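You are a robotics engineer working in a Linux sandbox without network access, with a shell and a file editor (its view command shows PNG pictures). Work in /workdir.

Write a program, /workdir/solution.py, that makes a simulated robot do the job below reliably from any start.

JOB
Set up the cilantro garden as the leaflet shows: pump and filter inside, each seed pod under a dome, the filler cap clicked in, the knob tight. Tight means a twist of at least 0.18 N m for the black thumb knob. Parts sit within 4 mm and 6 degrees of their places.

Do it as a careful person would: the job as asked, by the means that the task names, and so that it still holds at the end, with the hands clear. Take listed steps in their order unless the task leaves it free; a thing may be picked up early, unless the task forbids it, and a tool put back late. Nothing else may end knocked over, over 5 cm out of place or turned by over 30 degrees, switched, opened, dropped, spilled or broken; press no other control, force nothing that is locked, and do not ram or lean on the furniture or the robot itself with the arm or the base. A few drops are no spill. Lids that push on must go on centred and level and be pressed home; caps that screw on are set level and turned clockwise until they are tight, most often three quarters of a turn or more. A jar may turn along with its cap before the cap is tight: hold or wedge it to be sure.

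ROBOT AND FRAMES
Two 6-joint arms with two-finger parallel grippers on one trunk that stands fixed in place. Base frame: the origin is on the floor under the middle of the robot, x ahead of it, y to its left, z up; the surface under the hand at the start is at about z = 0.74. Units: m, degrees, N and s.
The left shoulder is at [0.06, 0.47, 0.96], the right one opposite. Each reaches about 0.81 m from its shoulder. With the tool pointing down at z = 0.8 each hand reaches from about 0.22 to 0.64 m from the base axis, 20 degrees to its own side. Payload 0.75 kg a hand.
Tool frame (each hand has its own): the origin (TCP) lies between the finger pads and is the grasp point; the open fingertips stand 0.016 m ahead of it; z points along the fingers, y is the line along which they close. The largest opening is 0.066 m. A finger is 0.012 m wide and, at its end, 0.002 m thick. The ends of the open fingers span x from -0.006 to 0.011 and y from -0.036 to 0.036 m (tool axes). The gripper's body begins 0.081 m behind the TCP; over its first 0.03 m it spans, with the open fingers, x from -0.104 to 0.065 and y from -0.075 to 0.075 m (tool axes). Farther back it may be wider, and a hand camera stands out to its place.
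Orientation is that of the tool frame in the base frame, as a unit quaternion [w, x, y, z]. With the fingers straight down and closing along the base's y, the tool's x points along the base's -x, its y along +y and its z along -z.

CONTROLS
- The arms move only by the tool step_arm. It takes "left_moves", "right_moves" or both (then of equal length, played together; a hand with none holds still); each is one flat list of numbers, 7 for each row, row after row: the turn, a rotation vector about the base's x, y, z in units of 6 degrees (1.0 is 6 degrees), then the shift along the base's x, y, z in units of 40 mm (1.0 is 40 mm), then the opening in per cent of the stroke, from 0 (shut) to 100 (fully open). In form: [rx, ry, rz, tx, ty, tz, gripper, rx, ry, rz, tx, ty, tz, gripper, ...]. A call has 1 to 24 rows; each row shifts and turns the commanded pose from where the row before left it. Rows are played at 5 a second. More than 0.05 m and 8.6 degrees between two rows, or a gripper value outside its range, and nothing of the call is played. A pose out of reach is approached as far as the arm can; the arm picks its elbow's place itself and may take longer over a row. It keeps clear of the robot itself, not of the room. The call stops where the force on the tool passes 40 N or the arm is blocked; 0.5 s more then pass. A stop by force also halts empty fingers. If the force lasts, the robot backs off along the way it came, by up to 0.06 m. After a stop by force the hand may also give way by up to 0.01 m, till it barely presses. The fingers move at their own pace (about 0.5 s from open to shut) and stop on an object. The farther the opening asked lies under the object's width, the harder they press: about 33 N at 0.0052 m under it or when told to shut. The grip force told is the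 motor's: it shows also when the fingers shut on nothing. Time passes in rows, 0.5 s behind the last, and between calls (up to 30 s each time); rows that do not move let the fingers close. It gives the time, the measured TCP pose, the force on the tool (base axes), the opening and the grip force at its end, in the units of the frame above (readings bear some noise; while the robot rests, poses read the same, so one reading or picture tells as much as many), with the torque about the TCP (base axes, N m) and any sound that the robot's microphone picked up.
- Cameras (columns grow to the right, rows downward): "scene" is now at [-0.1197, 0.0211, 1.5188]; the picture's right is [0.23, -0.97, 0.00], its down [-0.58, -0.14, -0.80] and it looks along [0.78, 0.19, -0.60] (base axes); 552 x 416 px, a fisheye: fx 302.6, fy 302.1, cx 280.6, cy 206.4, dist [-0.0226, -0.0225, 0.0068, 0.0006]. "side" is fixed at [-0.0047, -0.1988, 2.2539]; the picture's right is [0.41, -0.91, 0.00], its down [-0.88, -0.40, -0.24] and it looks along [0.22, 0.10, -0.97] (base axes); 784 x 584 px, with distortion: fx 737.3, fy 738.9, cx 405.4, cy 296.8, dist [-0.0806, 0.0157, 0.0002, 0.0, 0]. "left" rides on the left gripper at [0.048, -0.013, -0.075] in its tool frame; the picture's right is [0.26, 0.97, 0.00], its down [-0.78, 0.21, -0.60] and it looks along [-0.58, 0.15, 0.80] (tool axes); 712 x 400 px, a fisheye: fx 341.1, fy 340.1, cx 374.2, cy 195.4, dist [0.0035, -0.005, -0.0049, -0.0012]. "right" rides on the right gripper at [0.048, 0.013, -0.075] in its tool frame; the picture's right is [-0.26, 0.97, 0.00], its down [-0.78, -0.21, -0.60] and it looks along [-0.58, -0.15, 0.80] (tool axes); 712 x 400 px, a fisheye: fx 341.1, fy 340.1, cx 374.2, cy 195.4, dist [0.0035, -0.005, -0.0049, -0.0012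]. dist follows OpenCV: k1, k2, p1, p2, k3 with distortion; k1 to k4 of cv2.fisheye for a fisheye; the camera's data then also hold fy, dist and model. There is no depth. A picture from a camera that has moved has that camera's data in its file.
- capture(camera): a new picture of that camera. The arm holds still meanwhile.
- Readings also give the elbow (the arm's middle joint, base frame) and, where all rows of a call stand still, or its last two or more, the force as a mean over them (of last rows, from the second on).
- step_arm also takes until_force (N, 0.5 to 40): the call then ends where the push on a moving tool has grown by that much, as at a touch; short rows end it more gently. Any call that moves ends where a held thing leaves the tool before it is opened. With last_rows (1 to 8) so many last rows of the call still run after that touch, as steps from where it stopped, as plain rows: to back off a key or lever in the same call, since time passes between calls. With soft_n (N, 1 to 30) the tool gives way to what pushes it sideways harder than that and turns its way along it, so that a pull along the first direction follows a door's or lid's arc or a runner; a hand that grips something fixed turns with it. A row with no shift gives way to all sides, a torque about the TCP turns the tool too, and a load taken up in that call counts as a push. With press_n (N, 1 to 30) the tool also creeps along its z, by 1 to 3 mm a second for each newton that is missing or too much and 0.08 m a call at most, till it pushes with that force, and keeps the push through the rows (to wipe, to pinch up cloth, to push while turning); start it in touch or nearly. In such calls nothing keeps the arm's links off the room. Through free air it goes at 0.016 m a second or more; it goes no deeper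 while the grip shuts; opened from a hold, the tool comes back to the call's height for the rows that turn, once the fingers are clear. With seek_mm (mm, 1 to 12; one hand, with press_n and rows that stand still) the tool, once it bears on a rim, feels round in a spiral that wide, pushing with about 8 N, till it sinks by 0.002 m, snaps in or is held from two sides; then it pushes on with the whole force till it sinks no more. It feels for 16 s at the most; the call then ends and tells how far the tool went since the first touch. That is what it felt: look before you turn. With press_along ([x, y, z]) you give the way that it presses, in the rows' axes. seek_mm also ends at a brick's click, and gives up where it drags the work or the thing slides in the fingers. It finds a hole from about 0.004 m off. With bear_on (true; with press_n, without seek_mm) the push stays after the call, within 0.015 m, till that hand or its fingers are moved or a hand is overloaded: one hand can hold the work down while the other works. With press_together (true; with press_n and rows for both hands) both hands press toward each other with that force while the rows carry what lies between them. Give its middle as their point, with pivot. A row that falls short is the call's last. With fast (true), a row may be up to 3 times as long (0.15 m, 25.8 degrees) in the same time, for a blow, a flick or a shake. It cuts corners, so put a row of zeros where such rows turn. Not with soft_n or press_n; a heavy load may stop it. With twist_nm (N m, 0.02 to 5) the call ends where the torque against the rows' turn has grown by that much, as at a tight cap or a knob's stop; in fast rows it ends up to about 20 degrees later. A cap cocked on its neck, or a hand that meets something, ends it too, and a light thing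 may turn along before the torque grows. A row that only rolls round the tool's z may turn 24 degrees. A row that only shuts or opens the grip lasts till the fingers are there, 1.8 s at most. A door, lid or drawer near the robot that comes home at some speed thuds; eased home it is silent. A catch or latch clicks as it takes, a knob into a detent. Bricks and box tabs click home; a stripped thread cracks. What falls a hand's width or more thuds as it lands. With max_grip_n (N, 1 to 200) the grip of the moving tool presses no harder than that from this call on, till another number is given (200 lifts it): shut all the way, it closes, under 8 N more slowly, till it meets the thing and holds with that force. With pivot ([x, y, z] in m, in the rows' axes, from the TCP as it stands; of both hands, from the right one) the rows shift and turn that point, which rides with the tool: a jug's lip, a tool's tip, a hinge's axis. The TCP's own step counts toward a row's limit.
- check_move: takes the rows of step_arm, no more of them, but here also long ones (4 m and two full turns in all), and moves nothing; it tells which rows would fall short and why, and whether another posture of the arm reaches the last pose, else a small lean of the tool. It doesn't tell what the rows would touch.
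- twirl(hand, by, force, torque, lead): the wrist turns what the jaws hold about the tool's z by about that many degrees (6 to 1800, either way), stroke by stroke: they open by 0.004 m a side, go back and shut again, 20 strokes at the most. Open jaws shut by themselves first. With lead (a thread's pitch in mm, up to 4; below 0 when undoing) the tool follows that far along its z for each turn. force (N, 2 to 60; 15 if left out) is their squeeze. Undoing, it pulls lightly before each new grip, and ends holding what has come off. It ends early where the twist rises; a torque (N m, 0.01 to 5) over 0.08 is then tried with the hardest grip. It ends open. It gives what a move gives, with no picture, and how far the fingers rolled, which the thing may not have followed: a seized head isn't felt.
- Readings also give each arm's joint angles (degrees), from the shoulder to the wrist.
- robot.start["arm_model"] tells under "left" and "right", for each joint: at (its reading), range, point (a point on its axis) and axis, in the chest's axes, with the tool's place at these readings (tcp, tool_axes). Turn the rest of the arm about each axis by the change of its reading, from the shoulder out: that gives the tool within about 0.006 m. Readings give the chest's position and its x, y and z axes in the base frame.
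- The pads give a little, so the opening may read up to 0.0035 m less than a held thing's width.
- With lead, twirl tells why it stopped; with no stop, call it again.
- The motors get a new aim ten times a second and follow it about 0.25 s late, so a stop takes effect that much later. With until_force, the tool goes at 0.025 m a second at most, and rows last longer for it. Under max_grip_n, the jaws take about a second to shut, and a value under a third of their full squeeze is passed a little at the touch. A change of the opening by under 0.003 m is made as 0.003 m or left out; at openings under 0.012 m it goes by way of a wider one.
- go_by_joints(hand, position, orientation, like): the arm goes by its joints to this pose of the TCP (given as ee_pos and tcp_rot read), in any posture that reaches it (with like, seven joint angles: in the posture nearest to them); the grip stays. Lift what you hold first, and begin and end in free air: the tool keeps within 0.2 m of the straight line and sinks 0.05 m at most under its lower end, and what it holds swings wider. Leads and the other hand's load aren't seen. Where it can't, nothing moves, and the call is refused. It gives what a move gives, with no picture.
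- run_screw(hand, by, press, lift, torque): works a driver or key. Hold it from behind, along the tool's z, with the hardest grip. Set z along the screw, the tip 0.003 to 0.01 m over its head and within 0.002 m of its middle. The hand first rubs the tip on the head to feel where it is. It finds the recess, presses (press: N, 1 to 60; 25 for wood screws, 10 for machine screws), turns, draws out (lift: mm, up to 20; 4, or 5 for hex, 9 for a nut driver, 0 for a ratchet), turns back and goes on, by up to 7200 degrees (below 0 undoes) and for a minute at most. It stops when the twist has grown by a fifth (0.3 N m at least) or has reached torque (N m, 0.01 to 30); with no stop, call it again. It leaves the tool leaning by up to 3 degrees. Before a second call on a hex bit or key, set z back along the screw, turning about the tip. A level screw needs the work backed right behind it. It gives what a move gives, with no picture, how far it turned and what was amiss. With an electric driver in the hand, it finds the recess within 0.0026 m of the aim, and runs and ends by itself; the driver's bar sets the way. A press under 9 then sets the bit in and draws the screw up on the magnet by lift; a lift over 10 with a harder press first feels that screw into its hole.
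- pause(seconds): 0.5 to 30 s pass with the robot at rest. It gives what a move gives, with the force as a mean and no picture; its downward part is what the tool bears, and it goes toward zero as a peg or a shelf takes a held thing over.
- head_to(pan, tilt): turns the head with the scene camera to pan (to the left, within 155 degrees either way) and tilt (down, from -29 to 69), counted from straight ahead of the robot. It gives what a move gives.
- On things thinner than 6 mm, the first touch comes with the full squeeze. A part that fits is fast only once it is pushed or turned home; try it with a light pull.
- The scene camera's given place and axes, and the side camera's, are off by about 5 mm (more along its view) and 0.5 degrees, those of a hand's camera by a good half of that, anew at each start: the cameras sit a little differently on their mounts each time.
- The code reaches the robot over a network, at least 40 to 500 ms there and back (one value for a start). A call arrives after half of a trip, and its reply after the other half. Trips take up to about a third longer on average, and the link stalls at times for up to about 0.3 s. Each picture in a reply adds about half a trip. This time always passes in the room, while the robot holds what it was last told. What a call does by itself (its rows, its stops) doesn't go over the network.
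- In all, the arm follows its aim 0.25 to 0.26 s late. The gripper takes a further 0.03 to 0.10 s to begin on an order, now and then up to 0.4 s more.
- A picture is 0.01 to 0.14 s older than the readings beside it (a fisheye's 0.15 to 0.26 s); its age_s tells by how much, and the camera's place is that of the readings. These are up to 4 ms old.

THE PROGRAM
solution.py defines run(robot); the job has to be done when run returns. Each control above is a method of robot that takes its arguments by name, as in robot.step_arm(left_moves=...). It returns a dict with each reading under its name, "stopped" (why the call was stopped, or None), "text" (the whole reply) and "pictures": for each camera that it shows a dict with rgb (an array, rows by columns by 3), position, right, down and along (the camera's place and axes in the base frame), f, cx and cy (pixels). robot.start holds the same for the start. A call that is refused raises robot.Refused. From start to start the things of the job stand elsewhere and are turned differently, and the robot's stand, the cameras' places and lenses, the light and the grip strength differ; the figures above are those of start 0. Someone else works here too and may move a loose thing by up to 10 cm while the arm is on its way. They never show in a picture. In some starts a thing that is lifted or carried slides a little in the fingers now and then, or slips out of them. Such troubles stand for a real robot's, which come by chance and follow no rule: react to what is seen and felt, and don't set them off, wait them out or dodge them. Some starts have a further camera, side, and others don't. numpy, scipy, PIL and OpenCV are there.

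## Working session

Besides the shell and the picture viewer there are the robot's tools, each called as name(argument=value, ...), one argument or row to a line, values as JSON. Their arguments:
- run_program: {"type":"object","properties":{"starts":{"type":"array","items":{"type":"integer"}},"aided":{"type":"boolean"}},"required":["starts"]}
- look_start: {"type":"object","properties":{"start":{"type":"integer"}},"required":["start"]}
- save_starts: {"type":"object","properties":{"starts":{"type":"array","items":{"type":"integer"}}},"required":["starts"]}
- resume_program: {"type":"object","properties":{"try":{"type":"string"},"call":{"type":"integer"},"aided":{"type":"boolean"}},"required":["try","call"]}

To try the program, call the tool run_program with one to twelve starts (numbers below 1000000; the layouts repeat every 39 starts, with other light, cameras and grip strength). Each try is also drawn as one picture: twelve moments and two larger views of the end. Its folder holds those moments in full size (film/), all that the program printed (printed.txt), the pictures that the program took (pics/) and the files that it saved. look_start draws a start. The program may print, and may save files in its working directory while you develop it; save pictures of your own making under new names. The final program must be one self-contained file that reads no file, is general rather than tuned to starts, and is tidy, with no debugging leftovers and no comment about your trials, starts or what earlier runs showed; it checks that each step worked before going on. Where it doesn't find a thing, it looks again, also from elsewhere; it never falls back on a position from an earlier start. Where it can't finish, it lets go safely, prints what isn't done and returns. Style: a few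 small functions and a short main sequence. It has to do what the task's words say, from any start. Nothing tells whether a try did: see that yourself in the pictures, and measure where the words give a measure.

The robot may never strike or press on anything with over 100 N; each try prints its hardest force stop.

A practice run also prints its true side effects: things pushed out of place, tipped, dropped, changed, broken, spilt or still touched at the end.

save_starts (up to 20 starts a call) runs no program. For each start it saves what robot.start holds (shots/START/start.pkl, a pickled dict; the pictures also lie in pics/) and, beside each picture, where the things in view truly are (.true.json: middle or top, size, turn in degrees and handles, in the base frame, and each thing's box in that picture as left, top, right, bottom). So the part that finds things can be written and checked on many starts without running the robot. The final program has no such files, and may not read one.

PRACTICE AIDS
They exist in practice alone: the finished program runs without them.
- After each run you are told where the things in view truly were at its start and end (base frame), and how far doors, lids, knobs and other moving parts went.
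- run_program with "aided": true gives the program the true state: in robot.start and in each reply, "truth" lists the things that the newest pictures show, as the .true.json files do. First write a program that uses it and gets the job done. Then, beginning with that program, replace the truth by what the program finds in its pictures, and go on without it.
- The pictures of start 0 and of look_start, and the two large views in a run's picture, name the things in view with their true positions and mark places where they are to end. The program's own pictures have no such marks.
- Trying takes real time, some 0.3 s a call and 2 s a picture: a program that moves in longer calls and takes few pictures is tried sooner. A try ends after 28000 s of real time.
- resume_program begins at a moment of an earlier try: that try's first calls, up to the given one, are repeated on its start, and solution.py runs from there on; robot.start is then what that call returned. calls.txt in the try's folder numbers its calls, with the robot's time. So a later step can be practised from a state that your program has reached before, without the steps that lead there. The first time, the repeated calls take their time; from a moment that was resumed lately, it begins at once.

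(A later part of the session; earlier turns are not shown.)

```bash
cd /workdir/dev; cat src/4* src/5*
```

```text
# ---------------------------------------------------------------- arms

SIGN = {"left": 1, "right": -1}
UPPER_ARM, FOREARM, WRIST = np.array([0.0595, 0, 0.3]), 0.3, 0.2
LOWEST = np.array([-130, -95, 28, -110, 11, -168])
HIGHEST = np.array([130, 73, 165, 110, 120, 168])
FRICTION, FRICTION_BY_REACH = np.array([0.24, 0.1, 0.34, 0.12, 0.1, 0.24]), np.array([0, 1.38, 0, 0, 0, 0])
SAG = np.array([0, 1.1, 1.1, 0, 0, 0])
STIFFNESS = np.array([80, 170, 225, 44, 87, 25])
DOUBT = np.array([0.8] * 3 + [2.0] * 3 + [0.001] * 3 + [0.3] * 3 + [0.002] * 3)
OPEN = 0.066
PAD, TIP = pose((0.003, 0, 0.011)), pose((0.003, 0, 0.016))
BODY = np.vstack([grid((-35, 0, 35), np.linspace(-75, 75, 7), (-81, -115)),
                  grid((-104, -80, -55), (-35, -12, 12, 35), (-81, -110, -140)),
                  grid((45, 65), (-30, 0, 30), (-65, -90, -115)),
                  grid((-40, 0, 40), (-40, 0, 40), (-150, -190, -230))]) / 1000


def shoulder(side):
    return np.array([0.06, 0.47 * SIGN[side], 0.96])


def forward(side, q):
    waist = spin(2, q[..., 0])
    forearm = waist @ spin(1, q[..., 1] + q[..., 2])
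    T = forearm @ spin(2, q[..., 3]) @ spin(1, q[..., 4]) @ spin(2, q[..., 5])
    elbow = shoulder(side) + (waist @ spin(1, q[..., 1]))[..., :3, :3] @ UPPER_ARM
    T[..., :3, 3] = elbow + forearm[..., :3, 2] * FOREARM + T[..., :3, 2] * WRIST
    return T


def backward(side, T):
    x, y, z = np.moveaxis(T[..., :3, 3] - T[..., :3, 2] * WRIST - shoulder(side), -1, 0)
    upper, offset = norm(UPPER_ARM), np.arctan2(UPPER_ARM[0], UPPER_ARM[2])
    bend = np.arccos(np.clip((x * x + y * y + z * z - upper ** 2 - FOREARM ** 2) / (2 * upper * FOREARM), -1, 1))
    slope = np.arctan2(np.hypot(x, y), z) - np.arctan2(FOREARM * np.sin(bend), upper + FOREARM * np.cos(bend))
    q = np.degrees([np.arctan2(y, x), slope - offset, bend + offset])
    W = spin(1, -q[1] - q[2]) @ spin(2, -q[0]) @ T
    wrist = np.degrees([np.arctan2(W[..., 1, 2], W[..., 0, 2]), np.radians(lean(W)),
                        np.arctan2(W[..., 2, 1], -W[..., 2, 0])])
    return np.moveaxis(np.concatenate([q, wrist]), 0, -1)


def give(side, q, force):
    """How far the joints' aims have to lead them for the tool to push with this force."""
    levers = (forward(side, q + 0.01 * np.eye(6)) - forward(side, q))[:, :3, 3] / np.radians(0.01)
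    return np.degrees(levers @ force / STIFFNESS)


def down(at, yaw=0, pitch=0):
    """The tool pointing down at a place, its fingers swung out by pitch toward the direction yaw."""
    return pose(at) @ spin(2, yaw) @ spin(1, 180 - np.asarray(pitch))


def hand_points(gap):
    """Points all over the gripper, in the tool's frame."""
    tip, base = (np.vstack([c, (c + c[[1, 3, 0, 2]]) / 2]) for c in (FINGER[:4], FINGER[4:]))
    finger = tip + (base - tip) * np.linspace(0, 1, 11)[:, None, None] ** 1.5
    return np.vstack(both_fingers(np.vstack([*finger, KNUCKLE]), gap) + [BODY])


def carried(T, points):
    """The points at each of many poses."""
    return points @ np.swapaxes(T[..., :3, :3], -1, -2) + T[..., None, :3, 3]


class Arm:
    """One arm, with the errors of its readings: six joint offsets, a tool offset and a base offset."""

    def __init__(self, robot, side):
        self.robot, self.side = robot, side
        self.errors, self.doubt, self.lead = np.zeros(15), DOUBT, np.zeros(6)
        self.opening, self.parked, self.clicked = 100.0, True, False
        self.meant = self.push = None
        self.axis = np.array([0, 0, -1.0])
        self.load = self.held = self.grasp = self.width = None
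        self.note(robot.start)
        self.mount = true_mount(robot.start["pictures"][side], side, self.gap)

    def note(self, reply):
        w, *axis = reply[self.side + "_tcp_rot"]
        turn = unit(np.array(axis)) * 2 * np.degrees(np.arctan2(norm(axis), w))
        self.q = backward(self.side, pose(reply[self.side + "_ee_pos"], turn))
        self.gap, self.reply = reply[self.side + "_finger_gap"], reply
        if self.push is None or reply.get("stopped"):
            self.meant, self.push = self.q, None
        if reply.get("stopped"):
            self.axis = forward(self.side, self.q)[:3, 2]
        self.clicked |= "snap" in str(reply.get("heard"))
        self.force = np.array(reply.get(self.side + "_mean force") or reply[self.side + "_force"])
        return reply

    def hand(self, q=None, errors=None):
        """Where the tool truly is at these joint readings."""
        q, e = self.q if q is None else q, self.errors if errors is None else errors
        return pose(e[12:]) @ forward(self.side, q + e[:6]) @ twist(e[6:12])

    def camera(self, q, errors=None):
        return self.hand(q, errors) @ self.mount

    def joints(self, T):
        e = self.errors
        return backward(self.side, pose(-e[12:]) @ T @ inv(twist(e[6:12]))) - e[:6]

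    def play(self, path, pushes=None, **options):
        """Plays joint places as rows. A joint's aim leads it by its friction, so that it arrives.

        With pushes, the tool is in touch and pushes with these forces; its aim then does not follow the readings."""
        def aim(q, push):
            return forward(self.side, q + self.lead + (0 if push is None else give(self.side, q, push)))
        last, rows = self.meant, []
        old = aim(last, self.push)
        for q, self.push in zip(path, pushes or [None] * len(path)):
            friction = FRICTION + FRICTION_BY_REACH * norm((backed(forward(self.side, q), WRIST)[:3, 3] - shoulder(self.side))[:2])
            moved = np.abs(q - last) > np.where((q - last) * self.lead > 0, 0, 0.03 + friction / 12)
            self.lead, last = np.where(moved, np.sign(q - last) * friction, self.lead), np.where(moved, q, last)
            new = aim(last, self.push)
            row = np.r_[untwist(new @ inv(old))[3:] / 6, (new - old)[:3, 3] / 0.04]
            count = int(max(norm(row[:3]) / 1.4, norm(row[3:]) / 1.2)) + 1
            rows += [[*row / count, self.opening]] * count
            old, self.meant = new, last
        return self.send(rows, **options)

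    def send(self, rows, **options):
        for row in rows:
            self.axis = apply(pose(turn=np.multiply(row[:3], 6)), self.axis)
        for k in range(0, len(rows), 24):
            moves = {self.side + "_moves": [float(x) for x in np.ravel(rows[k:k + 24])]}
            if self.note(self.robot.step_arm(**moves, **options))["stopped"]:
                break
            if "out of reach" in self.reply["text"]:
                self.note(self.robot.pause(seconds=1))
        return self.reply["stopped"]

    def rows(self, way, pace=0.04):
        """The joint places way(0) to way(1) in steps of at most pace, easing off at the end."""
        shares = np.linspace(0, 1, 25)
        T = forward(self.side, np.array([way(t) for t in shares]))
        steps = [max(norm((b - a)[:3, 3]) / pace, norm(untwist(inv(a) @ b)[3:]) / min(7, 1200 * pace))
                 for a, b in zip(T, T[1:])]
        length = np.r_[0, np.cumsum(steps)]
        marks = np.linspace(0, length[-1], int(length[-1]) + 2)[1:]
        if length[-1] * pace > 0.02:
            marks = np.r_[marks[:-1], length[-1] - 0.2 * marks[0], length[-1]]
        return [way(t) for t in np.interp(marks, length, shares)]

    def straight(self, start, end, pace=0.025):
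        x = untwist(inv(start) @ end)
        return self.rows(lambda t: self.joints(start @ twist(x * t)), pace)

    def curved(self, start, end, bow=0.0):
        """The way by the joints between two poses. It does not sag, and bows up and toward the shoulder by bow."""
        first, last = self.joints(start), self.joints(end)

        def way(t):
            T = self.hand(first + (last - first) * t)
            inward = unit((shoulder(self.side) - T[:3, 3]) * [1, 1, 0]) + [0, 0, 0.5]
            T = raised(T, max(0, start[2, 3] + (end - start)[2, 3] * t - T[2, 3]))
            return self.joints(pose(inward * bow * np.sin(np.pi * t)) @ T)
        return self.rows(way)

    def line(self, *poses, pace=0.025, **options):
        starts = (self.hand(self.meant),) + poses
        return self.play(sum((self.straight(a, b, pace) for a, b in zip(starts, poses)), []), **options)

    def work(self, *steps, pace=0.003, **options):
        """Goes through poses in touch with something; each step is a pose and the force to push with there."""
        path, pushes, start = [], [np.zeros(3) if self.push is None else self.push], self.hand(self.meant)
        for T, force in steps:
            rows = self.straight(start, T, pace)
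            rows += rows[-1:] * int(norm(force - pushes[-1]) / 5 + 1)
            pushes += [*np.linspace(pushes[-1], force, len(rows))[1:], np.array(force, float)]
            path, start = path + rows, T
        return self.play(path, pushes[1:], **options)

    def settle(self, T, within=0.001, tries=3):
        """Corrects the aim till the tool is at T, but not against something that it has landed on."""
        before = 1
        for _ in range(tries):
            miss = untwist(inv(self.hand()) @ T)
            if norm(miss[:3] * [1, 1, 0.6]) < within and norm(miss[3:]) < within * 800 or miss[2] > max(0.004, before - 0.001):
                break
            self.line(T)
            before = miss[2]

    def anchor(self):
        """Gives the arm its aim anew, so that the aim's axis is known: round it, the wrist alone can roll."""
        aim = forward(self.side, self.q - SAG)
        half, self.axis = cv2.Rodrigues(aim[:3, :3])[0].ravel() / 2, aim[:3, 2]
        self.note(self.robot.go_by_joints(hand=self.side, position=aim[:3, 3].tolist(),
                                          orientation=np.r_[np.cos(norm(half)), unit(half) * np.sin(norm(half))].tolist()))

    def roll(self, angle, step, **options):
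        count, self.push = int(abs(angle) / step) + 1, None
        return self.send([[*self.axis * angle / count / 6, 0, 0, 0, self.opening]] * count, **options)

    def torque(self):
        """The twist with which the tool turns its load clockwise."""
        return -np.array(self.reply[self.side + "_torque"]) @ self.hand()[:3, 2]

    def shift(self, way, count=1, **options):
        """Moves the aim by this much, wherever the tool has got to."""
        return self.send([[0, 0, 0, *np.array(way) / count / 0.04, self.opening]] * count, **options)

    def spread(self, gap, **options):
        self.opening = float(np.clip(100 * gap / OPEN, 0, 100))
        return self.shift((0, 0, 0), **options)


# ---------------------------------------------------------------- what is where

CELL, LEAFLET_SLOPE = 0.004, 0.36
FIELD = grid(0.12 + CELL * np.arange(190), CELL * np.arange(-180, 180), [0]).reshape(190, 360, 3)


def cells(points):
    return np.int32(np.clip(np.round((points - FIELD[0, 0])[..., :2] / CELL), 0, np.array(FIELD.shape[:2]) - 1))


class Thing:
    def __init__(self, kind, T):
        self.kind, self.shape, self.pose = kind, kind.shape, T
        self.home = None
        self.sightings = []

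    def middle(self):
        return apply(self.pose, self.shape.middle)

    def distance(self, points):
        return self.shape.distance(apply(inv(self.pose), points))


def hidden_by(things):
    def hidden(points, eye):
        out, ways = np.zeros(len(points), bool), unit(eye - points)
        for thing in things:
            low, high = thing.shape.low - 0.001, thing.shape.high + 0.001
            starts, rays = apply(inv(thing.pose), points), ways @ thing.pose[:3, :3] + 1e-9
            first, last = np.sort([(low - starts) / rays, (high - starts) / rays], 0)
            first, last = np.maximum(first.max(1), 0.002), np.minimum(last.min(1), norm(eye - points, axis=1))
            met = (first < last) & ~out
            if met.any():
                steps = np.linspace(first[met], last[met], 32)[..., None]
                out[met] = (thing.shape.distance(starts[met] + rays[met] * steps) < 0.0005).any(0)
        return out
    return hidden


class Group:
    """Things that move as one, in the frame of the first. Only those of the given kinds show edges."""

    def __init__(self, things, *kinds):
        self.things, self.kinds = [Thing(thing.kind, inv(things[0].pose) @ thing.pose) for thing in things], kinds

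    def outline(self, eye):
        edges = []
        for thing in self.things:
            if thing.kind in self.kinds:
                points, ways = thing.shape.outline(apply(inv(thing.pose), eye))
                points, ways = apply(thing.pose, points), ways @ thing.pose[:3, :3].T
                shown = ~hidden_by([other for other in self.things if other is not thing])(points, eye)
                edges.append([points[shown], ways[shown]])
        return np.hstack(edges)


def footprint(points):
    return cv2.fillConvexPoly(np.zeros(FIELD.shape[:2], np.uint8), cv2.convexHull(cells(points)[:, ::-1].copy()), 1)


def flatten(U, T):
    """The pose U, kept at the height and tilt of T."""
    return pose([*U[:2, 3], T[2, 3]], (0, 0, heading(U @ inv(T)))) @ pose(-T[:3, 3]) @ T


def colour_map(views, colours, z):
    """The share of the views that show each cell of the field, at this height, in one of these colours."""
    field, shown, weight = FIELD + [0, 0, z], 0, 0.3
    for view in views:
        pixels, near = view.project(field), norm(field - view.pose[:3, 3], axis=2) ** -2
        shown = shown + near * view.sample(view.coloured(*colours) * view.unknown, pixels)
        weight = weight + near * view.sample(view.unknown, pixels)
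    return np.float32((shown + 0.1) / weight)


def guesses(views, kind, rest, count, level, area):
    """Likely poses of a kind on a level area: where the views show its colour on its footprint and not around it."""
    shape, upright = kind.shape, abs(rest[2, 2]) > 0.99
    heights = apply(rest, shape.hulls[-1 if kind is GAUGE else 0])[:, 2]
    shown = np.mean([colour_map(views, kind.colours, level + heights.min() + share * np.ptp(heights))
                     for share in (0.1, 0.5, 0.9)], 0) ** 2
    yaws = np.arange(0, 360 / (len(kind.turns) if upright else 1), 16 if len(kind.turns) == ROUND else 6)
    poses = spin(2, yaws) @ pose(-apply(rest, shape.middle) * [1, 1, 0]) @ rest
    scores, size = [], int(shape.radius / CELL) + 8
    for T in poses:
        foot = np.zeros((2 * size + 1,) * 2, np.uint8)
        for points in shape.hulls:
            cv2.fillConvexPoly(foot, cv2.convexHull(np.int32(8 * (apply(T, points)[:, 1::-1] / CELL + size))), 1, shift=3)
        halo = cv2.dilate(foot, np.ones((9, 9))) - cv2.dilate(foot, np.ones((3, 3)))
        scores.append(cv2.filter2D(shown, -1, foot / foot.sum() - halo / halo.sum()))
    best, turn, out = np.max(scores, 0) * area, np.argmax(scores, 0), []
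    flips = [0] if len(yaws) == 1 else [0, 180] if kind.is_long else range(0, 180 if upright else 360, 45)
    while len(out) < count and best.max() > 0.02:
        i, j = np.unravel_index(best.argmax(), best.shape)
        out.append([pose(FIELD[i, j] + [0, 0, level], (0, 0, flip)) @ poses[turn[i, j]] for flip in flips])
        cv2.circle(best, (int(j), int(i)), int(min(shape.radius, 0.04) / CELL), 0, -1)
    return sum(out, [])


def judge(views, kind, T, hidden):
    """Fits a guess in the views that show it best. Gives how well it agrees with them, and its pose."""
    shape, worth = kind.shape, []
    for view in views:
        points = apply(T, shape.skin[::len(shape.skin) // 40])
        worth.append((view.sample(view.unknown, view.project(points)) > 0).mean() ** 2
                     / norm(points.mean(0) - view.pose[:3, 3]))
    scores, weights = [0], [0.05]
    for rank, k in enumerate(np.argsort(worth)[::-1][:4]):
        if worth[k] > 0.1 and (rank < 2 or max(scores) > 0.1):
            view, reach = views[k], 0.008 + shape.radius / 20
            span = [reach, reach, 0, 0, 0, (0 if len(kind.turns) == ROUND and abs(T[2, 2]) > 0.99 else 0.7 / shape.radius)]
            U, share, _ = view.fit(shape, T, [0.004, 0.004, 0.002, 0.5, 0.5, 4], span if rank == 0 else None, hidden,
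                                   pose(apply(T, shape.middle)))
            scores.append(share * view.match(kind, U, view.unknown))
            weights.append(worth[k])
            T = flatten(U, T) if rank == 0 else T
    return np.average(scores, weights=weights), T


class Head:
    """The scene camera, with the error of its given pose."""

    def __init__(self):
        self.errors, self.doubt = np.zeros(6), np.array([0.005] * 3 + [0.5] * 3)

    def camera(self, given, errors=None):
        return given @ twist(self.errors if errors is None else errors)


class Shot:
    """Where a camera was for one picture, and how that place changes with each error of its arm or head."""

    def __init__(self, rig, reading):
        self.rig, self.reading = rig, reading
        self.rates = np.transpose([untwist(rig.camera(reading, rig.errors + nudge) @ inv(self.camera())) / nudge.sum()
                                   for nudge in np.diag(rig.doubt) / 100])

    def camera(self):
        return self.rig.camera(self.reading)


class World:
    def __init__(self, robot):
        self.robot, self.head = robot, Head()
        self.arms = [Arm(robot, side) for side in SIGN]
        self.things, self.gone, self.bare = [], [], FIELD[..., 0] < 0
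        self.plate, self.tight = Thing(PLATE, pose((0, 0, 0.78))), False
        DBG("world", self)

    def of(self, kind):
        return [thing for thing in self.things if thing.kind is kind]

    def lacks(self, kind):
        return len(self.of(kind)) < len(kind.homes)

    def take(self, thing):
        self.things.remove(thing)
        self.forget(thing)
        thing.home = None
        return thing

    def forget(self, thing):
        """Parts a thing that moves from its sightings. They still tell about the arms."""
        self.gone.append(Thing(thing.kind, thing.pose))
        self.gone[-1].sightings, thing.sightings = thing.sightings, []

    def garden(self):
        return [thing for thing in self.things if thing.kind is TANK or thing.home is not None]

    def move_garden(self, move):
        for thing in self.garden():
            self.forget(thing)
            thing.pose = move @ thing.pose

    def hidden(self, *but):
        return hidden_by([thing for thing in self.things if thing not in but] + [self.plate])

    def picture(self, arm=None):
        """A view from the hand of an arm, or else from the head."""
        name = arm.side if arm else "scene"
        if arm:
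            arm.note(self.robot.pause(seconds=0.5))
        view = View(self.robot.capture(camera=name)["pictures"][name])
        view.shot = Shot(arm, arm.q) if arm else Shot(self.head, view.pose)
        if arm:
            view.pose = arm.mount
            for corners in both_fingers(FINGER, arm.gap) + both_fingers(KNUCKLE, arm.gap):
                view.cover(corners)
        view.pose = view.shot.camera()
        for other in () if arm else self.arms:
            view.cover(apply(other.hand(), hand_points(other.gap)))
        view.bare = view.free
        for holder in [arm] if arm else self.arms:
            if holder.load:
                load = view.silhouette(holder.load.shape, holder.hand() @ holder.held)
                view.free = view.free * (1 - cv2.dilate(load, np.ones((9, 9) if arm else (3, 3))))
        DBG("view", view)
        return view

    def chart(self, views):
        """Maps the table: its outline, and the part of it that is not taken up by anything but known things."""
        self.mark_known(views, self.things)
        self.bare |= colour_map(views, ("wood", "tan"), TABLE) > 0.6
        wood = np.uint8(self.bare)
        for thing in self.things:
            wood |= footprint(apply(thing.pose, thing.shape.points))
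        wood = cv2.morphologyEx(cv2.morphologyEx(wood, cv2.MORPH_CLOSE, np.ones((5, 5))), cv2.MORPH_OPEN, np.ones((7, 7)))
        outline = max(cv2.findContours(wood, cv2.RETR_EXTERNAL, cv2.CHAIN_APPROX_SIMPLE)[0], key=cv2.contourArea)
        self.table = cv2.erode(cv2.fillConvexPoly(0 * wood, cv2.convexHull(outline), 1), np.ones((5, 5)))
        self.wood = cv2.morphologyEx(cv2.fillPoly(0 * wood, [outline], 1), cv2.MORPH_CLOSE, np.ones((21, 21)),
                                     borderValue=0)
        wall = FIELD[..., 1] < FIELD[self.wood > 0, 1].min()
        leaflet = (self.wood == 0) & (FIELD[..., 0] > 0.58) & (FIELD[..., 1] < 0.3)
        self.room = CELL * (cv2.distanceTransform(np.uint8(~wall & ~leaflet), cv2.DIST_L2, 5) - 1)

    def clearance(self, points, *but, slack=0.0):
        """How far each set of points stays from the table, the wall, the leaflet, the robot and the things."""
        height = points[..., 2] - TABLE
        i, j = np.moveaxis(cells(points - height[..., None] * [LEAFLET_SLOPE, 0, 0]), -1, 0)
        out = np.minimum(height, self.room[i, j] - 0.005 + slack)
        for thing in self.things + [self.plate]:
            if thing not in but:
                near = norm(points - thing.middle(), axis=-1) < thing.shape.radius + 0.04
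                out[near] = np.minimum(out[near], thing.distance(points[near]))
        return out.min(-1)

    def mark_known(self, views, things):
        for view in views:
            view.unknown = view.free * (1 - view.silhouette(PLATE.shape, self.plate.pose))
            for thing in things:
                own = cv2.dilate(view.coloured(*thing.kind.colours), np.ones((5, 5)))
                view.unknown *= 1 - own * cv2.dilate(view.silhouette(thing.shape, thing.pose), np.ones((3, 3)))

    def align(self, view):
        """Turns a hand's view till all known things lie on their edges."""
        points, ways = np.hstack([view.edges(thing.shape, thing.pose, self.hidden(thing)) for thing in self.things])
        for span, fine in ((7, 3), (1.5, 1.5)) if len(points) > 60 else ():
            view.pose = view.pose @ inv(twist(view.search(points, ways, view.pose, [0] * 3 + [span] * 3, fine)))

    def survey(self, views):
        """Finds all things and the arms' errors from a view of the head and views of the hands."""
        self.find(views[:1])
        for view in views:
            if view is not views[0]:
                view.pose = view.shot.camera()
                self.align(view)
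            self.sight(view, [0.008, 0.008, 0, 0, 0, 0])
            self.adjust()
        for _ in range(2):
            self.things, self.bare = [], FIELD[..., 0] < 0
            for view in views:
                view.pose = view.shot.camera()
            self.find(views)
            for view in views:
                self.sight(view)
            self.adjust()
        self.chart(views)

    def is_free(self, thing):
        skin = apply(thing.pose, thing.shape.skin[::20])
        return all(other.distance(skin).min() > -0.002 and (other.kind in (TANK, DECK) and other in self.garden() or norm(
            (other.middle() - thing.middle()) * [1, 1, 0.66]) > 0.02) for other in self.things)

    def find(self, views):
        """Looks for the things that are not known yet, in those parts of the views that known things leave free."""
        self.chart(views)
        for kinds in KINDS * 2:
            wanted, count = [kind for kind in kinds if self.lacks(kind)], 2 * sum(len(kind.homes) for kind in kinds) + 1
            self.mark_known(views if wanted else (), self.things)
            found = [(*judge(views, kind, T, self.hidden()), kind)
                     for kind in wanted for T in guesses(views, kind, kind.rests[0], count, TABLE, self.table)]
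            for score, T, kind in sorted(found, key=lambda f: -f[0]):
                if score > 0.1 and self.lacks(kind) and self.is_free(Thing(kind, T)):
                    self.things.append(Thing(kind, T))
                    DBG('found', self.things[-1], score)

    def find_stray(self, views, kind, least):
        """Adds the best seen unknown thing of a kind, however it lies on the table or the garden. Tells if there is one."""
        self.chart(views)
        floors, found = [(TABLE, self.table)], []
        for under, height in ((TANK, 0.013), (DECK, 0.0077), (BASKET, 0.0438)):
            things = [thing for thing in self.garden() if thing.kind is under]
            if things and (under is not TANK or self.lacks(DECK) or self.of(DECK)[0].home is None):
                area = footprint(np.vstack([apply(thing.pose, thing.shape.points) for thing in things]))
                floors.append((things[0].pose[2, 3] + height, area))
        for rest, floor in itertools.product(kind.rests, floors):
            for T in guesses(views, kind, rest, 3, *floor):
                score, T = judge(views, kind, T, self.hidden())
                if score > least:
                    edges = sum(len(view.edges(kind.shape, T, self.hidden())[0]) for view in views)
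                    found.append((score * edges ** 0.5, Thing(kind, T)))
        DBG("strays", ["%.1f %s" % (s, at(t.pose)) for s, t in sorted(found, key=lambda f: -f[0])[:5]])
        for score, thing in sorted(found, key=lambda f: -f[0]):
            if self.is_free(thing):
                self.things.append(thing)
                DBG('found', thing, score)
                return True
        return False

    def sight(self, view, span=None):
        """Notes where this view shows the known things."""
        for thing in self.things:
            near = norm(thing.middle() - view.pose[:3, 3]) < 0.55 or view.shot.rig is self.head
            if near and (thing.home is None or thing.kind is DECK):
                U, share, H = view.fit(thing.shape, thing.pose, [0.006] * 3 + [1.5] * 2 + [3], span, self.hidden(thing))
                if share > 0.45:
                    spread = inv(H + np.diag([1e3] * 3 + [1e-3] * 3)) + np.diag([0.0007 ** 2] * 3 + [0.3 ** 2] * 3)
                    thing.sightings.append((view.shot, inv(view.pose) @ U, inv(spread)))

    def adjust(self):
        """Finds the errors of arms and cameras, and the places of the things, that best agree with all sightings."""
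        rigs, marks = self.arms + [self.head], [thing for thing in self.things + self.gone if thing.sightings]
        first = dict(zip(rigs, np.cumsum([0] + [len(rig.errors) for rig in rigs])))
        prior = np.r_[(*(rig.doubt for rig in rigs), np.tile([0.05, 0.05, 10], len(marks)))] ** -2.0
        fixed = len(prior) - 3 * len(marks)
        for softness in (100, 20, 8):
            A, b = np.diag(prior), -prior * np.r_[(*(rig.errors for rig in rigs), np.zeros(3 * len(marks)))]
            cameras = {shot: shot.camera() for shot in {s[0] for thing in marks for s in thing.sightings}}
            for k, thing in enumerate(marks):
                for shot, seen, W in thing.sightings:
                    U = cameras[shot] @ seen
                    miss = np.r_[(U - thing.pose)[:3, 3], untwist(U @ thing.pose.T * np.pad(np.ones((3, 3)), (0, 1)))[3:]]
                    J = np.c_[shot.rates, -np.eye(6)[:, [0, 1, 5]]]
                    J[:3, :-3] += np.cross(np.radians(shot.rates[3:].T), U[:3, 3]).T
                    columns = np.r_[first[shot.rig] + np.arange(len(shot.rig.errors)), fixed + 3 * k + np.arange(3)]
                    weighted = J.T @ W / (1 + miss @ W @ miss / softness)
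                    A[np.ix_(columns, columns)] += weighted @ J
                    b[columns] -= weighted @ miss
            step = np.linalg.solve(A, b)
            for rig in rigs:
                rig.errors = rig.errors + step[first[rig]:][:len(rig.errors)]
            for thing, (x, y, yaw) in zip(marks, step[fixed:].reshape(-1, 3)):
                thing.pose = pose(thing.pose[:3, 3] + [x, y, 0], (0, 0, yaw)) @ pose(-thing.pose[:3, 3]) @ thing.pose
        for thing in self.things:
            if thing.home is not None and thing.kind is not DECK:
                thing.pose = self.of(thing.kind.on)[0].pose @ thing.home
```

```bash
cd /workdir/dev; head -c 29000 src/6*
```

```text
# ---------------------------------------------------------------- planning

SLACK, RELEASE, HOVER = 0.012, 0.006, 0.05
NO_WAY = 1e3
PITCH, TWIST, WRIST_FRICTION = 0.0008, 0.18, 0.1


class Trouble(Exception):
    """A step did not work. It may name the thing that has to be looked at again."""

    def __init__(self, message, thing=None):
        super().__init__(message)
        self.thing = thing


def strain(arm, poses):
    """What it costs an arm to hold its tool at these poses: little, unless a joint is near its end."""
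    q = arm.joints(poses)
    margin = np.minimum(q - LOWEST, HIGHEST - q).min(-1)
    return np.where(margin > 3, np.maximum(0, 1 - margin / 25) ** 2 * 3, NO_WAY)


def effort(world, arm, poses, gap, *but, slack=0.0):
    """What it costs to grip or let go at each of these tool poses."""
    cost = strain(arm, poses) + strain(arm, raised(poses, 0.04)) / 3 + ((180 - lean(poses)) / 30) ** 2
    fine = (cost < NO_WAY / 3) & (lean(poses) > 112)
    points = hand_points(gap)
    clear = world.clearance(carried(poses[fine], np.vstack([points, points[::3] - [0, 0, 0.03]])), *but, slack=slack)
    cost[fine] += np.where(clear > 0.001, np.maximum(0, 1 - clear / 0.007) ** 2 * 3, NO_WAY)
    cost[fine] += np.interp(world.plate.distance(carried(poses[fine], BODY)).min(-1), (0.008, 0.009, 0.02), (NO_WAY, 4, 0))
    return np.where(fine, cost, NO_WAY)


def gape(kind, tool, width):
    """The opening with which the fingers go round a thing."""
    across = width if kind.is_long else np.ptp(kind.shape.points @ tool[:3, 1])
    return min(OPEN, across + SLACK)


def best_grasp(world, thing, goal, arms=None, at_home=False, short=0.0):
    """The cheapest way to carry a thing to a pose: its cost, the arm, the tool in the thing's frame and the width.

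    A small thing that is hard to get at is gripped a little short, a box also askew, but not for the way to its home."""
    kind, best = thing.kind, (NO_WAY, None, None, None)
    leans = np.array([-10, 0, 10]) if kind is LAMP else np.arange(-180, 180, 5 if short else 10)
    skews = (0, 20, -20, 40, -40) if short and kind in (PUMP, FILTER) else (0,)
    for arm, (grip, width), skew in itertools.product(arms or world.arms, kind.grips, skews):
        grip = grip @ pose(turn=skew * (thing.pose @ grip)[2, :3])
        tools = backed(kind.turns[:, None] @ grip @ spin(1, 180 - leans) @ inv(PAD), short)
        if strain(arm, thing.pose @ tools).min() < NO_WAY:
            pick = effort(world, arm, thing.pose @ tools, gape(kind, grip, width), slack=3 * short) + abs(skew) / 10
            place = effort(world, arm, goal @ tools, width + RELEASE, thing, slack=3 * short).min(0)
            if at_home:
                place[leans != 0 if kind is KNOB else tools[0, :, 2, 0] < -0.55] = NO_WAY
                place += NO_WAY * (kind is LAMP and grip[0, 3] != 0)
            cost = pick + place + 40 * np.abs(grip[:3, 3] - kind.shape.middle) @ [1, 1, 1 if kind is POST else 4] + 3e3 * short
            k = np.unravel_index(cost.argmin(), cost.shape)
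            if cost[k] < best[0]:
                best = cost[k], arm, tools[k], width
    return best if best[1] or at_home or short or kind is LAMP else best_grasp(world, thing, goal, arms, short=0.003)


def free_spots(world, arm, thing, rest, near, taken=()):
    """Poses on the table where an arm could leave a thing at this rest, the best first."""
    free = world.wood * (FIELD[..., 0] >= 0.22)
    for points in [apply(t.pose, t.shape.points) for t in world.things if t is not thing] + list(taken):
        free *= 1 - footprint(points)
    room, shape = cv2.distanceTransform(free, cv2.DIST_L2, 5) * CELL, thing.shape
    reach = norm((FIELD - shoulder(arm.side))[..., :2], axis=2)
    worth = 5 * np.minimum(room, shape.radius + 0.045) - norm((FIELD - near)[..., :2], axis=2) - 5 * np.maximum(0, reach - 0.52)
    worth[room < min(shape.radius, 0.04) + 0.012] = -9
    rest = pose(-apply(rest, shape.middle) * [1, 1, 0]) @ rest
    while worth.max() > -9:
        i, j = np.unravel_index(worth.argmax(), worth.shape)
        cv2.circle(worth, (int(j), int(i)), 10, -9, -1)
        for yaw in [0] if len(thing.kind.turns) == ROUND and lean(rest) < 1 else range(0, 360, 45):
            T = pose(FIELD[i, j] + [0, 0, TABLE], (0, 0, yaw)) @ rest
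            if room[tuple(cells(apply(T, shape.points)).T)].min() > 0.012:
                yield T


# ---------------------------------------------------------------- moving and looking

def check_grip(arm):
    if arm.load and arm.gap < arm.width - 0.008:
        thing, arm.load = arm.load, None
        thing.pose = arm.hand() @ arm.held
        raise Trouble(f"the {thing.kind.name} slipped out of the fingers", thing)


def lifted(arm, T, level):
    """The pose T, raised as near to this level as the arm can."""
    poses = np.array([raised(T, height) for height in np.linspace(0, max(0, level - T[2, 3]), 12)])
    return poses[np.cumprod(strain(arm, poses[1:]) < NO_WAY).sum()]


def route(world, arm, start, end):
    """The joint places of a way that goes up, across as low and as directly as is clear, and down."""
    points, ways = hand_points(max(arm.gap, arm.opening / 100 * OPEN))[::2], []
    if arm.load:
        points = np.vstack([points, apply(arm.held, arm.load.shape.points[::3])])
    wanted = 0.008 if np.abs(arm.joints(end) - arm.joints(start)).max() < 8 else 0.022
    for rise, bow in sorted(grid(np.arange(0, 0.25, 0.02), (0, 0.06, 0.12)), key=sum):
        a, b = (lifted(arm, T, min(start[2, 3], end[2, 3]) + rise) for T in (start, end))
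        way = arm.curved(a, b, bow)
        q = np.linspace([arm.joints(a)] + way[:-1], way, 4)[1:].reshape(-1, 6)
        beyond = max(0, (LOWEST - q).max(), (q - HIGHEST).max())
        clear = world.clearance(carried(arm.hand(q), points), slack=wanted - 0.002).min() - 0.002 * beyond
        ways.append((clear - (rise + bow) / 50, a, way, b))
        if clear > wanted:
            break
    DBG("route", rise, bow, clear, beyond)
    _, a, way, b = ways[-1] if clear > wanted else max(ways, key=lambda w: w[0])
    up, down_ = (arm.straight(U, V, 0.035) if abs((U - V)[2, 3]) > 0.002 else [] for U, V in ((start, a), (b, end)))
    return up + way + down_


def travel(world, arm, T):
    """Takes the tool and its load to a pose, clear of everything between."""
    for other in world.arms:
        if other is not arm and not other.parked:
            park(world, other)
    arm.parked = False
    for _ in range(2):
        stopped = arm.play(route(world, arm, arm.hand(), T))
        check_grip(arm)
        if stopped:
            raise Trouble(f"the {arm.side} arm was stopped on its way: {stopped}")
        if norm((arm.hand() - T)[:3, 3]) < 0.035:
            return


def park(world, arm):
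    arm.parked, arm.opening = True, arm.opening if arm.load else 100
    travel(world, arm, down((0.25, 0.42 * SIGN[arm.side], 1.1)))
    arm.parked = True


def look(world, arm):
    """Takes a picture with the hand, and learns from all known things in it."""
    view = world.picture(arm)
    world.sight(view)
    world.adjust()
    view.pose = view.shot.camera()
    return view


def locate(world, view, thing, loose=False):
    """Where this view shows a thing that should stand at its known place, or None. If loose, it may also lean."""
    doubt = [0.004, 0.004, 0.003, 3, 3, 4] if loose else [0.003, 0.003, 0.001, 0.4, 0.4, 2]
    turn = 0.2 / thing.shape.radius * (len(thing.kind.turns) < ROUND or lean(thing.pose) > 20)
    spans = [None, [0.008, 0.008, 0, 0, 0, turn]] + [[0.005, 0.005, 0, 4, 4, 0]] * (loose and thing.kind is LAMP)
    fits = [view.fit(thing.shape, thing.pose, doubt, span, world.hidden(thing), pose(thing.middle())) for span in spans]
    T, share, _ = max(fits, key=lambda fit: fit[1] + 0.03 * (fit is fits[0]))
    DBG("locate", view, thing, T, share)
    return T if share > (0.25 if thing.kind is DOME else 0.52 if loose else 0.4) else None


def sight(world, view, thing):
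    seen = locate(world, view, thing)
    if seen is None:
        raise Trouble(f"the {thing.kind.name} is not where it was", thing)
    return seen


def check_hold(world, arm, view):
    """Measures how the load lies in the fingers, where it may have slid or turned. Tells whether it was made out."""
    view.free, free = view.bare, view.free
    kind, pads, known, hidden = arm.load.kind, arm.hand() @ PAD, arm.hand() @ arm.held, world.hidden()
    fits = [(view.fit(kind.shape, raised(known, -slid), [0.0015, 0.0007, 0.002, 1, 2, 1], None, hidden, pads), 5 * slid)
            for slid in (0, 0.004, 0.008)]
    for angle in (0, 18, -18, 36, -36) if len(kind.turns) < ROUND and max(fit[0][1] for fit in fits) < 0.62 else (0,):
        fits.append((view.fit(kind.shape, pads @ spin(1, angle) @ inv(pads) @ known, [0.003, 0.0007, 0.003, 2, 5, 2],
                              [0.007, 0, 0.007, 0, 10, 0], hidden, pads), 0.1 + abs(angle) / 400))
    (T, share, _), _ = max(fits, key=lambda fit: fit[0][1] - fit[1] + view.match(kind, fit[0][0], view.free) / 2)
    DBG("hold", view, arm.load, T, share, known)
    view.free = free
    if share > 0.3:
        arm.held = inv(arm.hand()) @ T
    return share > 0.3 or kind is DOME


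# ---------------------------------------------------------------- handling

def grasp(world, thing, arm, tool, width):
    """Looks at a thing from near and shuts the fingers on it. Gives the pose at which it was seen."""
    arm.opening = 100
    travel(world, arm, backed(thing.pose @ tool, HOVER))
    seen = sight(world, look(world, arm), thing)
    opening = gape(thing.kind, tool, width)
    arm.opening = 100 * opening / OPEN
    arm.line(backed(seen @ tool, 0.03))
    arm.settle(backed(seen @ tool, 0.03), 0.002, 1)
    arm.line(backed(seen @ tool, 0.002), pace=0.012)
    arm.settle(seen @ tool, 0.0013)
    arm.spread(0, max_grip_n=thing.kind.squeeze)
    DBG("grip", arm, thing, seen @ tool)
    if not width - 0.005 < arm.gap < max(width, opening - SLACK) + 0.003:
        arm.spread(opening)
        arm.line(backed(arm.hand(), HOVER))
        raise Trouble(f"the fingers missed the {thing.kind.name}", thing)
    return seen


def pick(world, thing, arm, tool, width):
    seen = grasp(world, thing, arm, tool, width)
    held = inv(arm.hand()) @ seen
    held[1, 3] = inv(tool)[1, 3]
    arm.load, arm.held, arm.grasp, arm.width = world.take(thing), held, tool, width
    arm.line(raised(arm.hand(), 0.03), pace=0.015)
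    check_grip(arm)


def best_turn(world, arm, goal, heights):
    """Of the poses at which the load looks the same as at goal, the one that the arm reaches best."""
    goals = goal @ arm.load.kind.turns
    tools = goals @ inv(arm.held)
    cost = effort(world, arm, raised(tools, heights[0]), arm.width + RELEASE) + strain(arm, raised(tools, heights[1]))
    return arm.load.kind.turns[np.argmin(cost + np.abs(arm.joints(tools) - arm.q)[:, 5] / 300)]


def release(arm, width):
    start = arm.hand(arm.meant)
    arm.spread(OPEN if start[2, 3] > TABLE + 0.18 else max(width, arm.gap) + RELEASE)
    arm.line(backed(start, 0.02), backed(start, HOVER), pace=0.015)
    arm.spread(OPEN)


def let_go(world, arm):
    thing, arm.load = arm.load, None
    thing.pose = arm.hand() @ arm.held
    world.things.append(thing)
    release(arm, arm.width)
    return thing


def set_down(world, arm, goal):
    goal = goal @ best_turn(world, arm, goal, (0, 0.03))
    travel(world, arm, raised(goal, 0.02) @ inv(arm.held))
    check_hold(world, arm, look(world, arm))
    arm.line(raised(goal, 0.008) @ inv(arm.held))
    arm.settle(raised(goal, 0.008) @ inv(arm.held), 0.002)
    arm.line(raised(goal, -0.001) @ inv(arm.held), pace=0.004)
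    arm.settle(raised(goal, -0.001) @ inv(arm.held), 0.002, 1)
    thing = let_go(world, arm)
    thing.pose = flatten(thing.pose, goal)
    look(world, arm)


def draw_near(world, thing):
    """Sets the shut fingers on a flat thing that is too far to be gripped, and slides it toward the shoulder."""
    skin, plans = apply(thing.pose, thing.shape.skin[::7]), []
    patches = skin[:, None] + grid((-0.006, 0.006), (-0.006, 0.006), [0])
    tops = skin[(thing.distance(patches).max(1) < 0.001) & (thing.distance(patches + [0, 0, 0.003]).min(1) > 0.001)]
    for arm, top in itertools.product(world.arms, tops[::len(tops) // 60 + 1]):
        out = unit((top - shoulder(arm.side)) * [1, 1, 0])
        yaws = np.degrees(np.arctan2(out[1], out[0]))
        tools = down(top + [0, 0, 0.008], yaws, np.arange(0, 46, 5)) @ inv(TIP)
        cost = effort(world, arm, tools, 0) + 20 * norm(top - thing.middle())
        cost += 10 * (world.clearance(tops - 0.07 * out, thing) < 0.002)
        plans.append((cost.min(), arm, tools[cost.argmin()], pose(-0.07 * out)))
    cost, arm, over, way = min(plans, key=lambda plan: plan[0], default=[NO_WAY] * 4)
    DBG("draw", thing.kind.name, cost, over, arm.side)
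    if cost >= NO_WAY:
        raise Trouble(f"the {thing.kind.name} is out of reach", thing)
    arm.opening = 100
    travel(world, arm, backed(over, 0.04))
    over = sight(world, look(world, arm), thing) @ inv(thing.pose) @ over
    arm.spread(0, max_grip_n=200)
    arm.line(over, pace=0.012)
    arm.settle(over, 0.003)
    arm.work((raised(over, -0.008), (0, 0, -5)), (way @ raised(over, -0.008), (0, 0, -5) + 50 * way[:3, 3]), pace=0.008)
    DBG("pull", arm, way @ raised(over, -0.008))
    arm.line(raised(arm.hand(), 0.05))
    thing.pose = way @ world.take(thing).pose
    raise Trouble(f"the {thing.kind.name} had to be drawn nearer", thing)


def plans_aside(world, arm, thing, rest, near, taken, then):
    """A few ways to carry a thing to a free spot, each with its cost, its grasp and the spot."""
    start, plans = thing.pose, []
    for spot in itertools.islice(free_spots(world, arm, thing, rest, near, taken), 60 if thing.kind.is_long else 32):
        cost, *how = best_grasp(world, thing, spot, [arm])
        if cost < NO_WAY:
            thing.pose = spot
            onward = 0 if then is None else best_grasp(world, thing, then, at_home=True)[0]
            thing.pose = start
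            plans.append((cost + onward + 5 * norm((spot[:3, 3] - near)[:2]), how, spot))
        if sum(plan[0] < NO_WAY for plan in plans) > 5:
            break
    return plans


def put_aside(world, thing, near, taken=(), then=None):
    """Moves a thing to a free spot; with then, if it can, to one from which it can be carried on to that pose.

    A small thing that can't be stood upright is let go tipped toward that, so that it falls over, or else as it lies."""
    kind, start = thing.kind, thing.pose
    arms = [arm for arm in world.arms if best_grasp(world, thing, start, [arm])[0] < NO_WAY]
    if not arms and kind.is_long:
        draw_near(world, thing)
    axis = unit(np.cross(start[:3, 2] + [0.001, 0, 0], [0, 0, 1]))
    angles = [angle for angle in (lean(start), 55, 0) if angle <= min(lean(start), 120)]
    for rest in kind.rests if kind.is_long else [kind.shape.resting(pose(turn=axis * angle) @ start) for angle in angles]:
        stands = kind.is_long or lean(rest) < 1
        plans = [plan for arm in arms for plan in plans_aside(world, arm, thing, rest, near, taken, then if stands else None)]
        if plans:
            _, how, spot = min(plans, key=lambda plan: plan[0])
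            DBG("aside", kind.name, start, spot, how[0].side)
            pick(world, thing, *how)
            set_down(world, how[0], spot)
            if stands:
                return
            raise Trouble(f"the {kind.name} had to be tipped over", thing)
    raise Trouble(f"there is no way to move the {kind.name}", thing)


def unload(world, arm):
    """Puts the load down where there is room, near to where it came from."""
    kind = arm.load.kind
    spots = [[SHELF @ spin(2, yaw) for yaw in (90, -90)]] * (kind is DECK) + [
        itertools.islice(free_spots(world, arm, arm.load, rest, arm.load.middle()), 300) for rest in kind.rests]
    for spot in itertools.chain(*spots):
        if effort(world, arm, raised(spot, 0.008) @ kind.turns @ inv(arm.held), arm.width + RELEASE).min() < NO_WAY:
            return set_down(world, arm, spot)
    raise Trouble(f"there is no place to put the {kind.name} down")


def enter(world, arm, goal, steps):
    """Takes the load through the steps of an entry, and tells whether it got in."""
    kind = arm.load.kind
    turns = kind.turns if len(kind.turns) == ROUND or kind is DECK else MIRRORS
    dipped = goal @ turns @ steps[1][0] @ inv(turns)
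    crowded = np.maximum(0, 0.003 - world.clearance(carried(dipped, arm.load.shape.points)[:, :, None])).mean(1)
    turn = turns[np.argmin(effort(world, arm, dipped @ inv(arm.held), arm.width) + 2e4 * crowded)]
    way = [(goal @ turn @ T @ inv(arm.held @ turn), (goal @ turn)[:3, :3] @ force) for T, force in steps]
    first, last = way[0][0], way[-1][0]
    if arm.push is None:
        arm.line(pose((first @ arm.held)[:3, 2] * max(0, (arm.hand() - first)[2, 3] - 0.004)) @ first, first, pace=0.012)
        arm.settle(first, 0.001)
        DBG("over", arm, goal, first)
    arm.work(*way[arm.push is None:])
    DBG("in", arm, goal, last)
    return (((last - arm.hand()) @ arm.held)[:3, 3] - [0, 0, max(0, arm.force[2] - 4) / 3000]) @ unit(way[-1][1]) < 0.0035


def lower(world, arm, goal):
    """Takes the load down into its seat at goal, and tells whether it got there."""
    kind = arm.load.kind

    def tool(height):
        return raised(goal, height) @ inv(arm.held)

    def above(height):
        return (inv(goal) @ arm.hand() @ arm.held)[2, 3] - height
    if not kind.entries:
        arm.line(tool(kind.depth + 0.004))
        arm.settle(tool(kind.depth + 0.004), 0.0013)
        DBG("over", arm, goal, tool(kind.depth + 0.004))
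    if not all(enter(world, arm, goal, steps) for steps in kind.entries):
        return False
    while above(kind.drop) > 0.025:
        height = above(0.02)
        if arm.work((tool(height), (0, 0, 0)), pace=0.007) or above(height) > 0.01:
            return False
    arm.work((tool(kind.drop), (0, 0, 0)), *[(tool(kind.drop), (0, 0, -kind.push))] * 2, pace=0.007)
    DBG("in", arm, goal, tool(kind.drop))
    return -0.006 < above(kind.drop) < kind.leeway and norm(((arm.hand() - tool(0)) @ arm.held)[:2, 3]) < 0.005


def around(point, reach):
    """Hides all that lies farther than reach from a point."""
    return lambda points, _: norm(points - point, axis=1) > reach


def peek(world, arm, view, start):
    """Takes the load from the pose start to where it hides least of the post's top. Gives the view from there."""
    points = np.vstack([hand_points(arm.gap), apply(arm.held, arm.load.shape.points)])
    marks = apply(world.of(POST)[0].pose, POST.shape.points[POST.shape.points[:, 2] > 0.144])
    shifts = grid((-0.08, -0.035, 0, 0.035, 0.08), (-0.09, -0.065, -0.04, 0, 0.04, 0.065, 0.09), (0, -0.03))
    tools = np.array([start @ pose(shift) @ inv(arm.held) for shift in shifts])
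    cost = 3 * norm(shifts, axis=1) + strain(arm, tools) / 10 + NO_WAY * (world.clearance(carried(tools, points)) < 0.009)
    for k, T in enumerate(tools):
        view.pose = T @ arm.mount
        cost[k] += 2 * norm(marks.mean(0) - view.pose[:3, 3]) - 1.5 * np.mean(view.sample(view.free, view.project(marks)))
    DBG("peek", shifts[cost.argmin()], "%.2f" % cost.min())
    travel(world, arm, tools[cost.argmin()])
    return look(world, arm)


def sight_stud(world, view):
    """How far the top of the post is off its known place in this view."""
    post = world.of(POST)[0]
    top = post.pose @ pose((0, 0, 0.166))
    parts = Group([post] + [lamp for lamp in world.of(LAMP) if lamp.home is not None], POST, LAMP)
    T, share, _ = view.fit(parts, post.pose, [0.004, 0.004, 0.0015, 2, 2, 2], [0.009, 0.009, 0, 0, 0, 0],
                           around(top[:3, 3], 0.038), top)
    DBG("locate", view, post, T, share)
    if share < 0.4:
        raise Trouble("the top of the post is not where it was", post)
    return (T @ inv(post.pose) @ top - top)[:3, 3]


def sight_home(world, arm, base, home):
    """Measures how the load lies in the fingers and where its home is. Gives that pose."""
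    kind, view = arm.load.kind, look(world, arm)
    if not check_hold(world, arm, view) or norm(untwist(arm.grasp @ arm.held)[3:]) > 16:
        raise Trouble(f"the {kind.name} lies askew in the fingers", arm.load)
    if kind not in (LAMP, KNOB):
        return (base.pose if kind is DECK else sight(world, view, base)) @ home
    view = peek(world, arm, view, raised(base.pose @ home, kind.hover))
    check_hold(world, arm, view)
    goal = pose(sight_stud(world, view)) @ base.pose @ home
    travel(world, arm, raised(goal, kind.hover) @ inv(arm.held))
    return goal


def insert(world, arm, base, home):
    """Brings the load over its home on the base, and into it. Each further try aims a little to another side."""
    kind = arm.load.kind
    home = home @ best_turn(world, arm, base.pose @ home, (kind.drop, kind.hover))
    travel(world, arm, raised(base.pose @ home, kind.hover) @ inv(arm.held))
    for x, y in ((0, 0), (0, 0), (1, 0), (-1, 0), (0, 1), (0, -1)):
        goal = sight_home(world, arm, base, home) @ pose(np.array([x, y, 0]) * {DOME: 0.0025, DECK: 0.0035}.get(kind, 0.0013))
        if kind is KNOB:
            arm.anchor()
        if lower(world, arm, goal):
            if kind is KNOB:
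                arm.shift((0, 0, 0.003))
            elif not kind.drop:
                arm.work((arm.hand(), (0, 0, -1)))
            return
        arm.line(raised(goal, kind.hover) @ inv(arm.held), pace=0.012)
        check_grip(arm)
    raise Trouble(f"the {kind.name} did not go in")


def regrip(arm, height):
    """Opens the fingers, rolls the wrist back and takes the knob again, with the tool at this height."""
    arm.shift((0, 0, 0.003))
    arm.spread(0.062)
    arm.roll(-145 - arm.q[5], 20)
    for _ in range(5):
        miss = height - arm.hand()[2, 3]
        if abs(miss) > 0.0013:
            arm.shift((0, 0, miss), 3)
    arm.spread(0)
    arm.shift((0, 0, -0.003))


def run_down(arm, height, way):
    """Turns the knob stroke by stroke till it resists or is lost. The tool sinks from this height by way at most."""
    turned, arm.push = 0, None
    for _ in range(14):
        before = arm.q[5]
        stopped = arm.roll(150 - before, 7, twist_nm=0.15)
        turned += arm.q[5] - before
        DBG("turn", "%.0f" % turned, arm.hand(), "gap %.1f tz %.2f" % (arm.gap * 1e3, arm.torque()), arm.force)
        if stopped or arm.gap < 0.022:
            return
        regrip(arm, height - min(way, PITCH * turned / 360))
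    arm.shift((0, 0, 0.003))


def tighten(world):
    """Takes the knob anew, squarely, and turns it on in small steps till the wrist feels more than the twist asked."""
    knob = world.of(KNOB)[0]
    _, arm, tool, width = best_grasp(world, knob, knob.pose, at_home=True)
    if arm is None:
        raise Trouble("the knob is out of reach")
    tool = spin(2, arm.joints(knob.pose @ tool)[5] + 60) @ tool @ pose((-0.0025, 0, 0))
    travel(world, arm, backed(knob.pose @ tool, HOVER))
    arm.anchor()
    seen, most = grasp(world, knob, arm, tool, width), 0
    arm.shift((0, 0, -0.004))
    for _ in range(12):
        if most < TWIST + WRIST_FRICTION + 0.07:
            arm.roll(2.9, 3)
            most = max(most, arm.torque())
            DBG("fine", "%.0f" % arm.q[5], arm.hand(), "gap %.1f tz %.2f" % (arm.gap * 1e3, arm.torque()), arm.force)
    world.tight = most > TWIST + WRIST_FRICTION + 0.025
    if most < WRIST_FRICTION + 0.08:
        run_down(arm, (seen @ tool)[2, 3], 0.001)
    else:
        arm.roll(-1.5, 3)
    arm.shift((0, 0, 0.004))
    release(arm, width)
    if not world.tight:
        raise Trouble("the knob is not tight yet")


def press(arm, thing, force):
    """Presses on the top of a thing with the shut fingers."""
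    top = apply(thing.pose, (0, 0, thing.shape.high[2]))
    T = pose(top - (arm.hand() @ TIP)[:3, 3]) @ arm.hand()
    arm.spread(0)
    arm.line(raised(T, 0.008))
    arm.settle(raised(T, 0.008), 0.0015)
    arm.work((T, (0, 0, -2)), *[(T, (0, 0, -force))] * 2, (T, (0, 0, -1)))
    DBG("press", arm.clicked, diff(arm.hand(), T))
    arm.line(backed(T, 0.045))
    arm.spread(OPEN)


def check_seat(world, arm, thing, base):
    """Looks whether a thing sits at its home. If it is seen to lie otherwise, it counts as loose again."""
    askew = None
    for k in range(3):
        view = look(world, arm)
        seen, under = locate(world, view, thing, loose=True), locate(world, view, base, loose=base.kind in (POST, LAMP))
        if seen is not None:
            miss, askew = inv((base.pose if under is None else under) @ thing.home) @ seen, seen
            DBG("seat", thing.kind.name, mm(miss), "%.1f" % (1e3 * norm(apply(miss, thing.shape.middle) - thing.shape.middle)))
            if norm(apply(miss, thing.shape.middle) - thing.shape.middle) < 0.005 and lean(miss) < 8:
                return
        arm.line(lifted(arm, arm.hand(), arm.hand()[2, 3] + 0.015) @ pose((0.015, 0.02 * (-1) ** k * (k + 1), 0)))
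    if askew is None:
        raise Trouble(f"the {thing.kind.name} is not seen in its place", thing)
    thing.pose, thing.home = askew, None
    raise Trouble(f"the {thing.kind.name} does not sit right")


def choose(world, kind, goal):
    """The loose thing of a kind that is to go to goal, and its grasp. One that lies near there already goes first."""
    for _ in range(3):
        loose = [thing for thing in world.of(kind) if thing.home is None]
        near = [thing for thing in loose if norm((thing.pose - goal)[:2, 3]) < 0.04]
        plans = [(best_grasp(world, thing, goal, at_home=True), thing) for thing in near or loose]
        if not plans:
            raise Trouble(f"a {kind.name} is missing")
        plan, thing = min(plans, key=lambda p: p[0][0])
        DBG("plan", thing, plan)
        if plan[0] < NO_WAY:
            return thing, *plan[1:]
        put_aside(world, thing, goal[:3, 3], then=goal)
    raise Trouble(f"the {kind.name} can't be brought to its place", thing)


def install(world, kind, home):
    base = world.of(kind.on)[0]
    thing, arm, tool, width = choose(world, kind, base.pose @ raised(home, kind.drop))
    pick(world, thing, arm, tool, width)
    arm.clicked = False
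    insert(world, arm, base, home)
    if kind is KNOB:
        run_down(arm, (arm.hand() @ arm.held)[2, 3] + 0.0205, 0.0045)
    let_go(world, arm)
    thing.pose, thing.home = base.pose @ home, home
    if kind is CAP and not arm.clicked:
        press(arm, thing, 30)
    if kind is not KNOB:
        check_seat(world, arm, thing, base)
```

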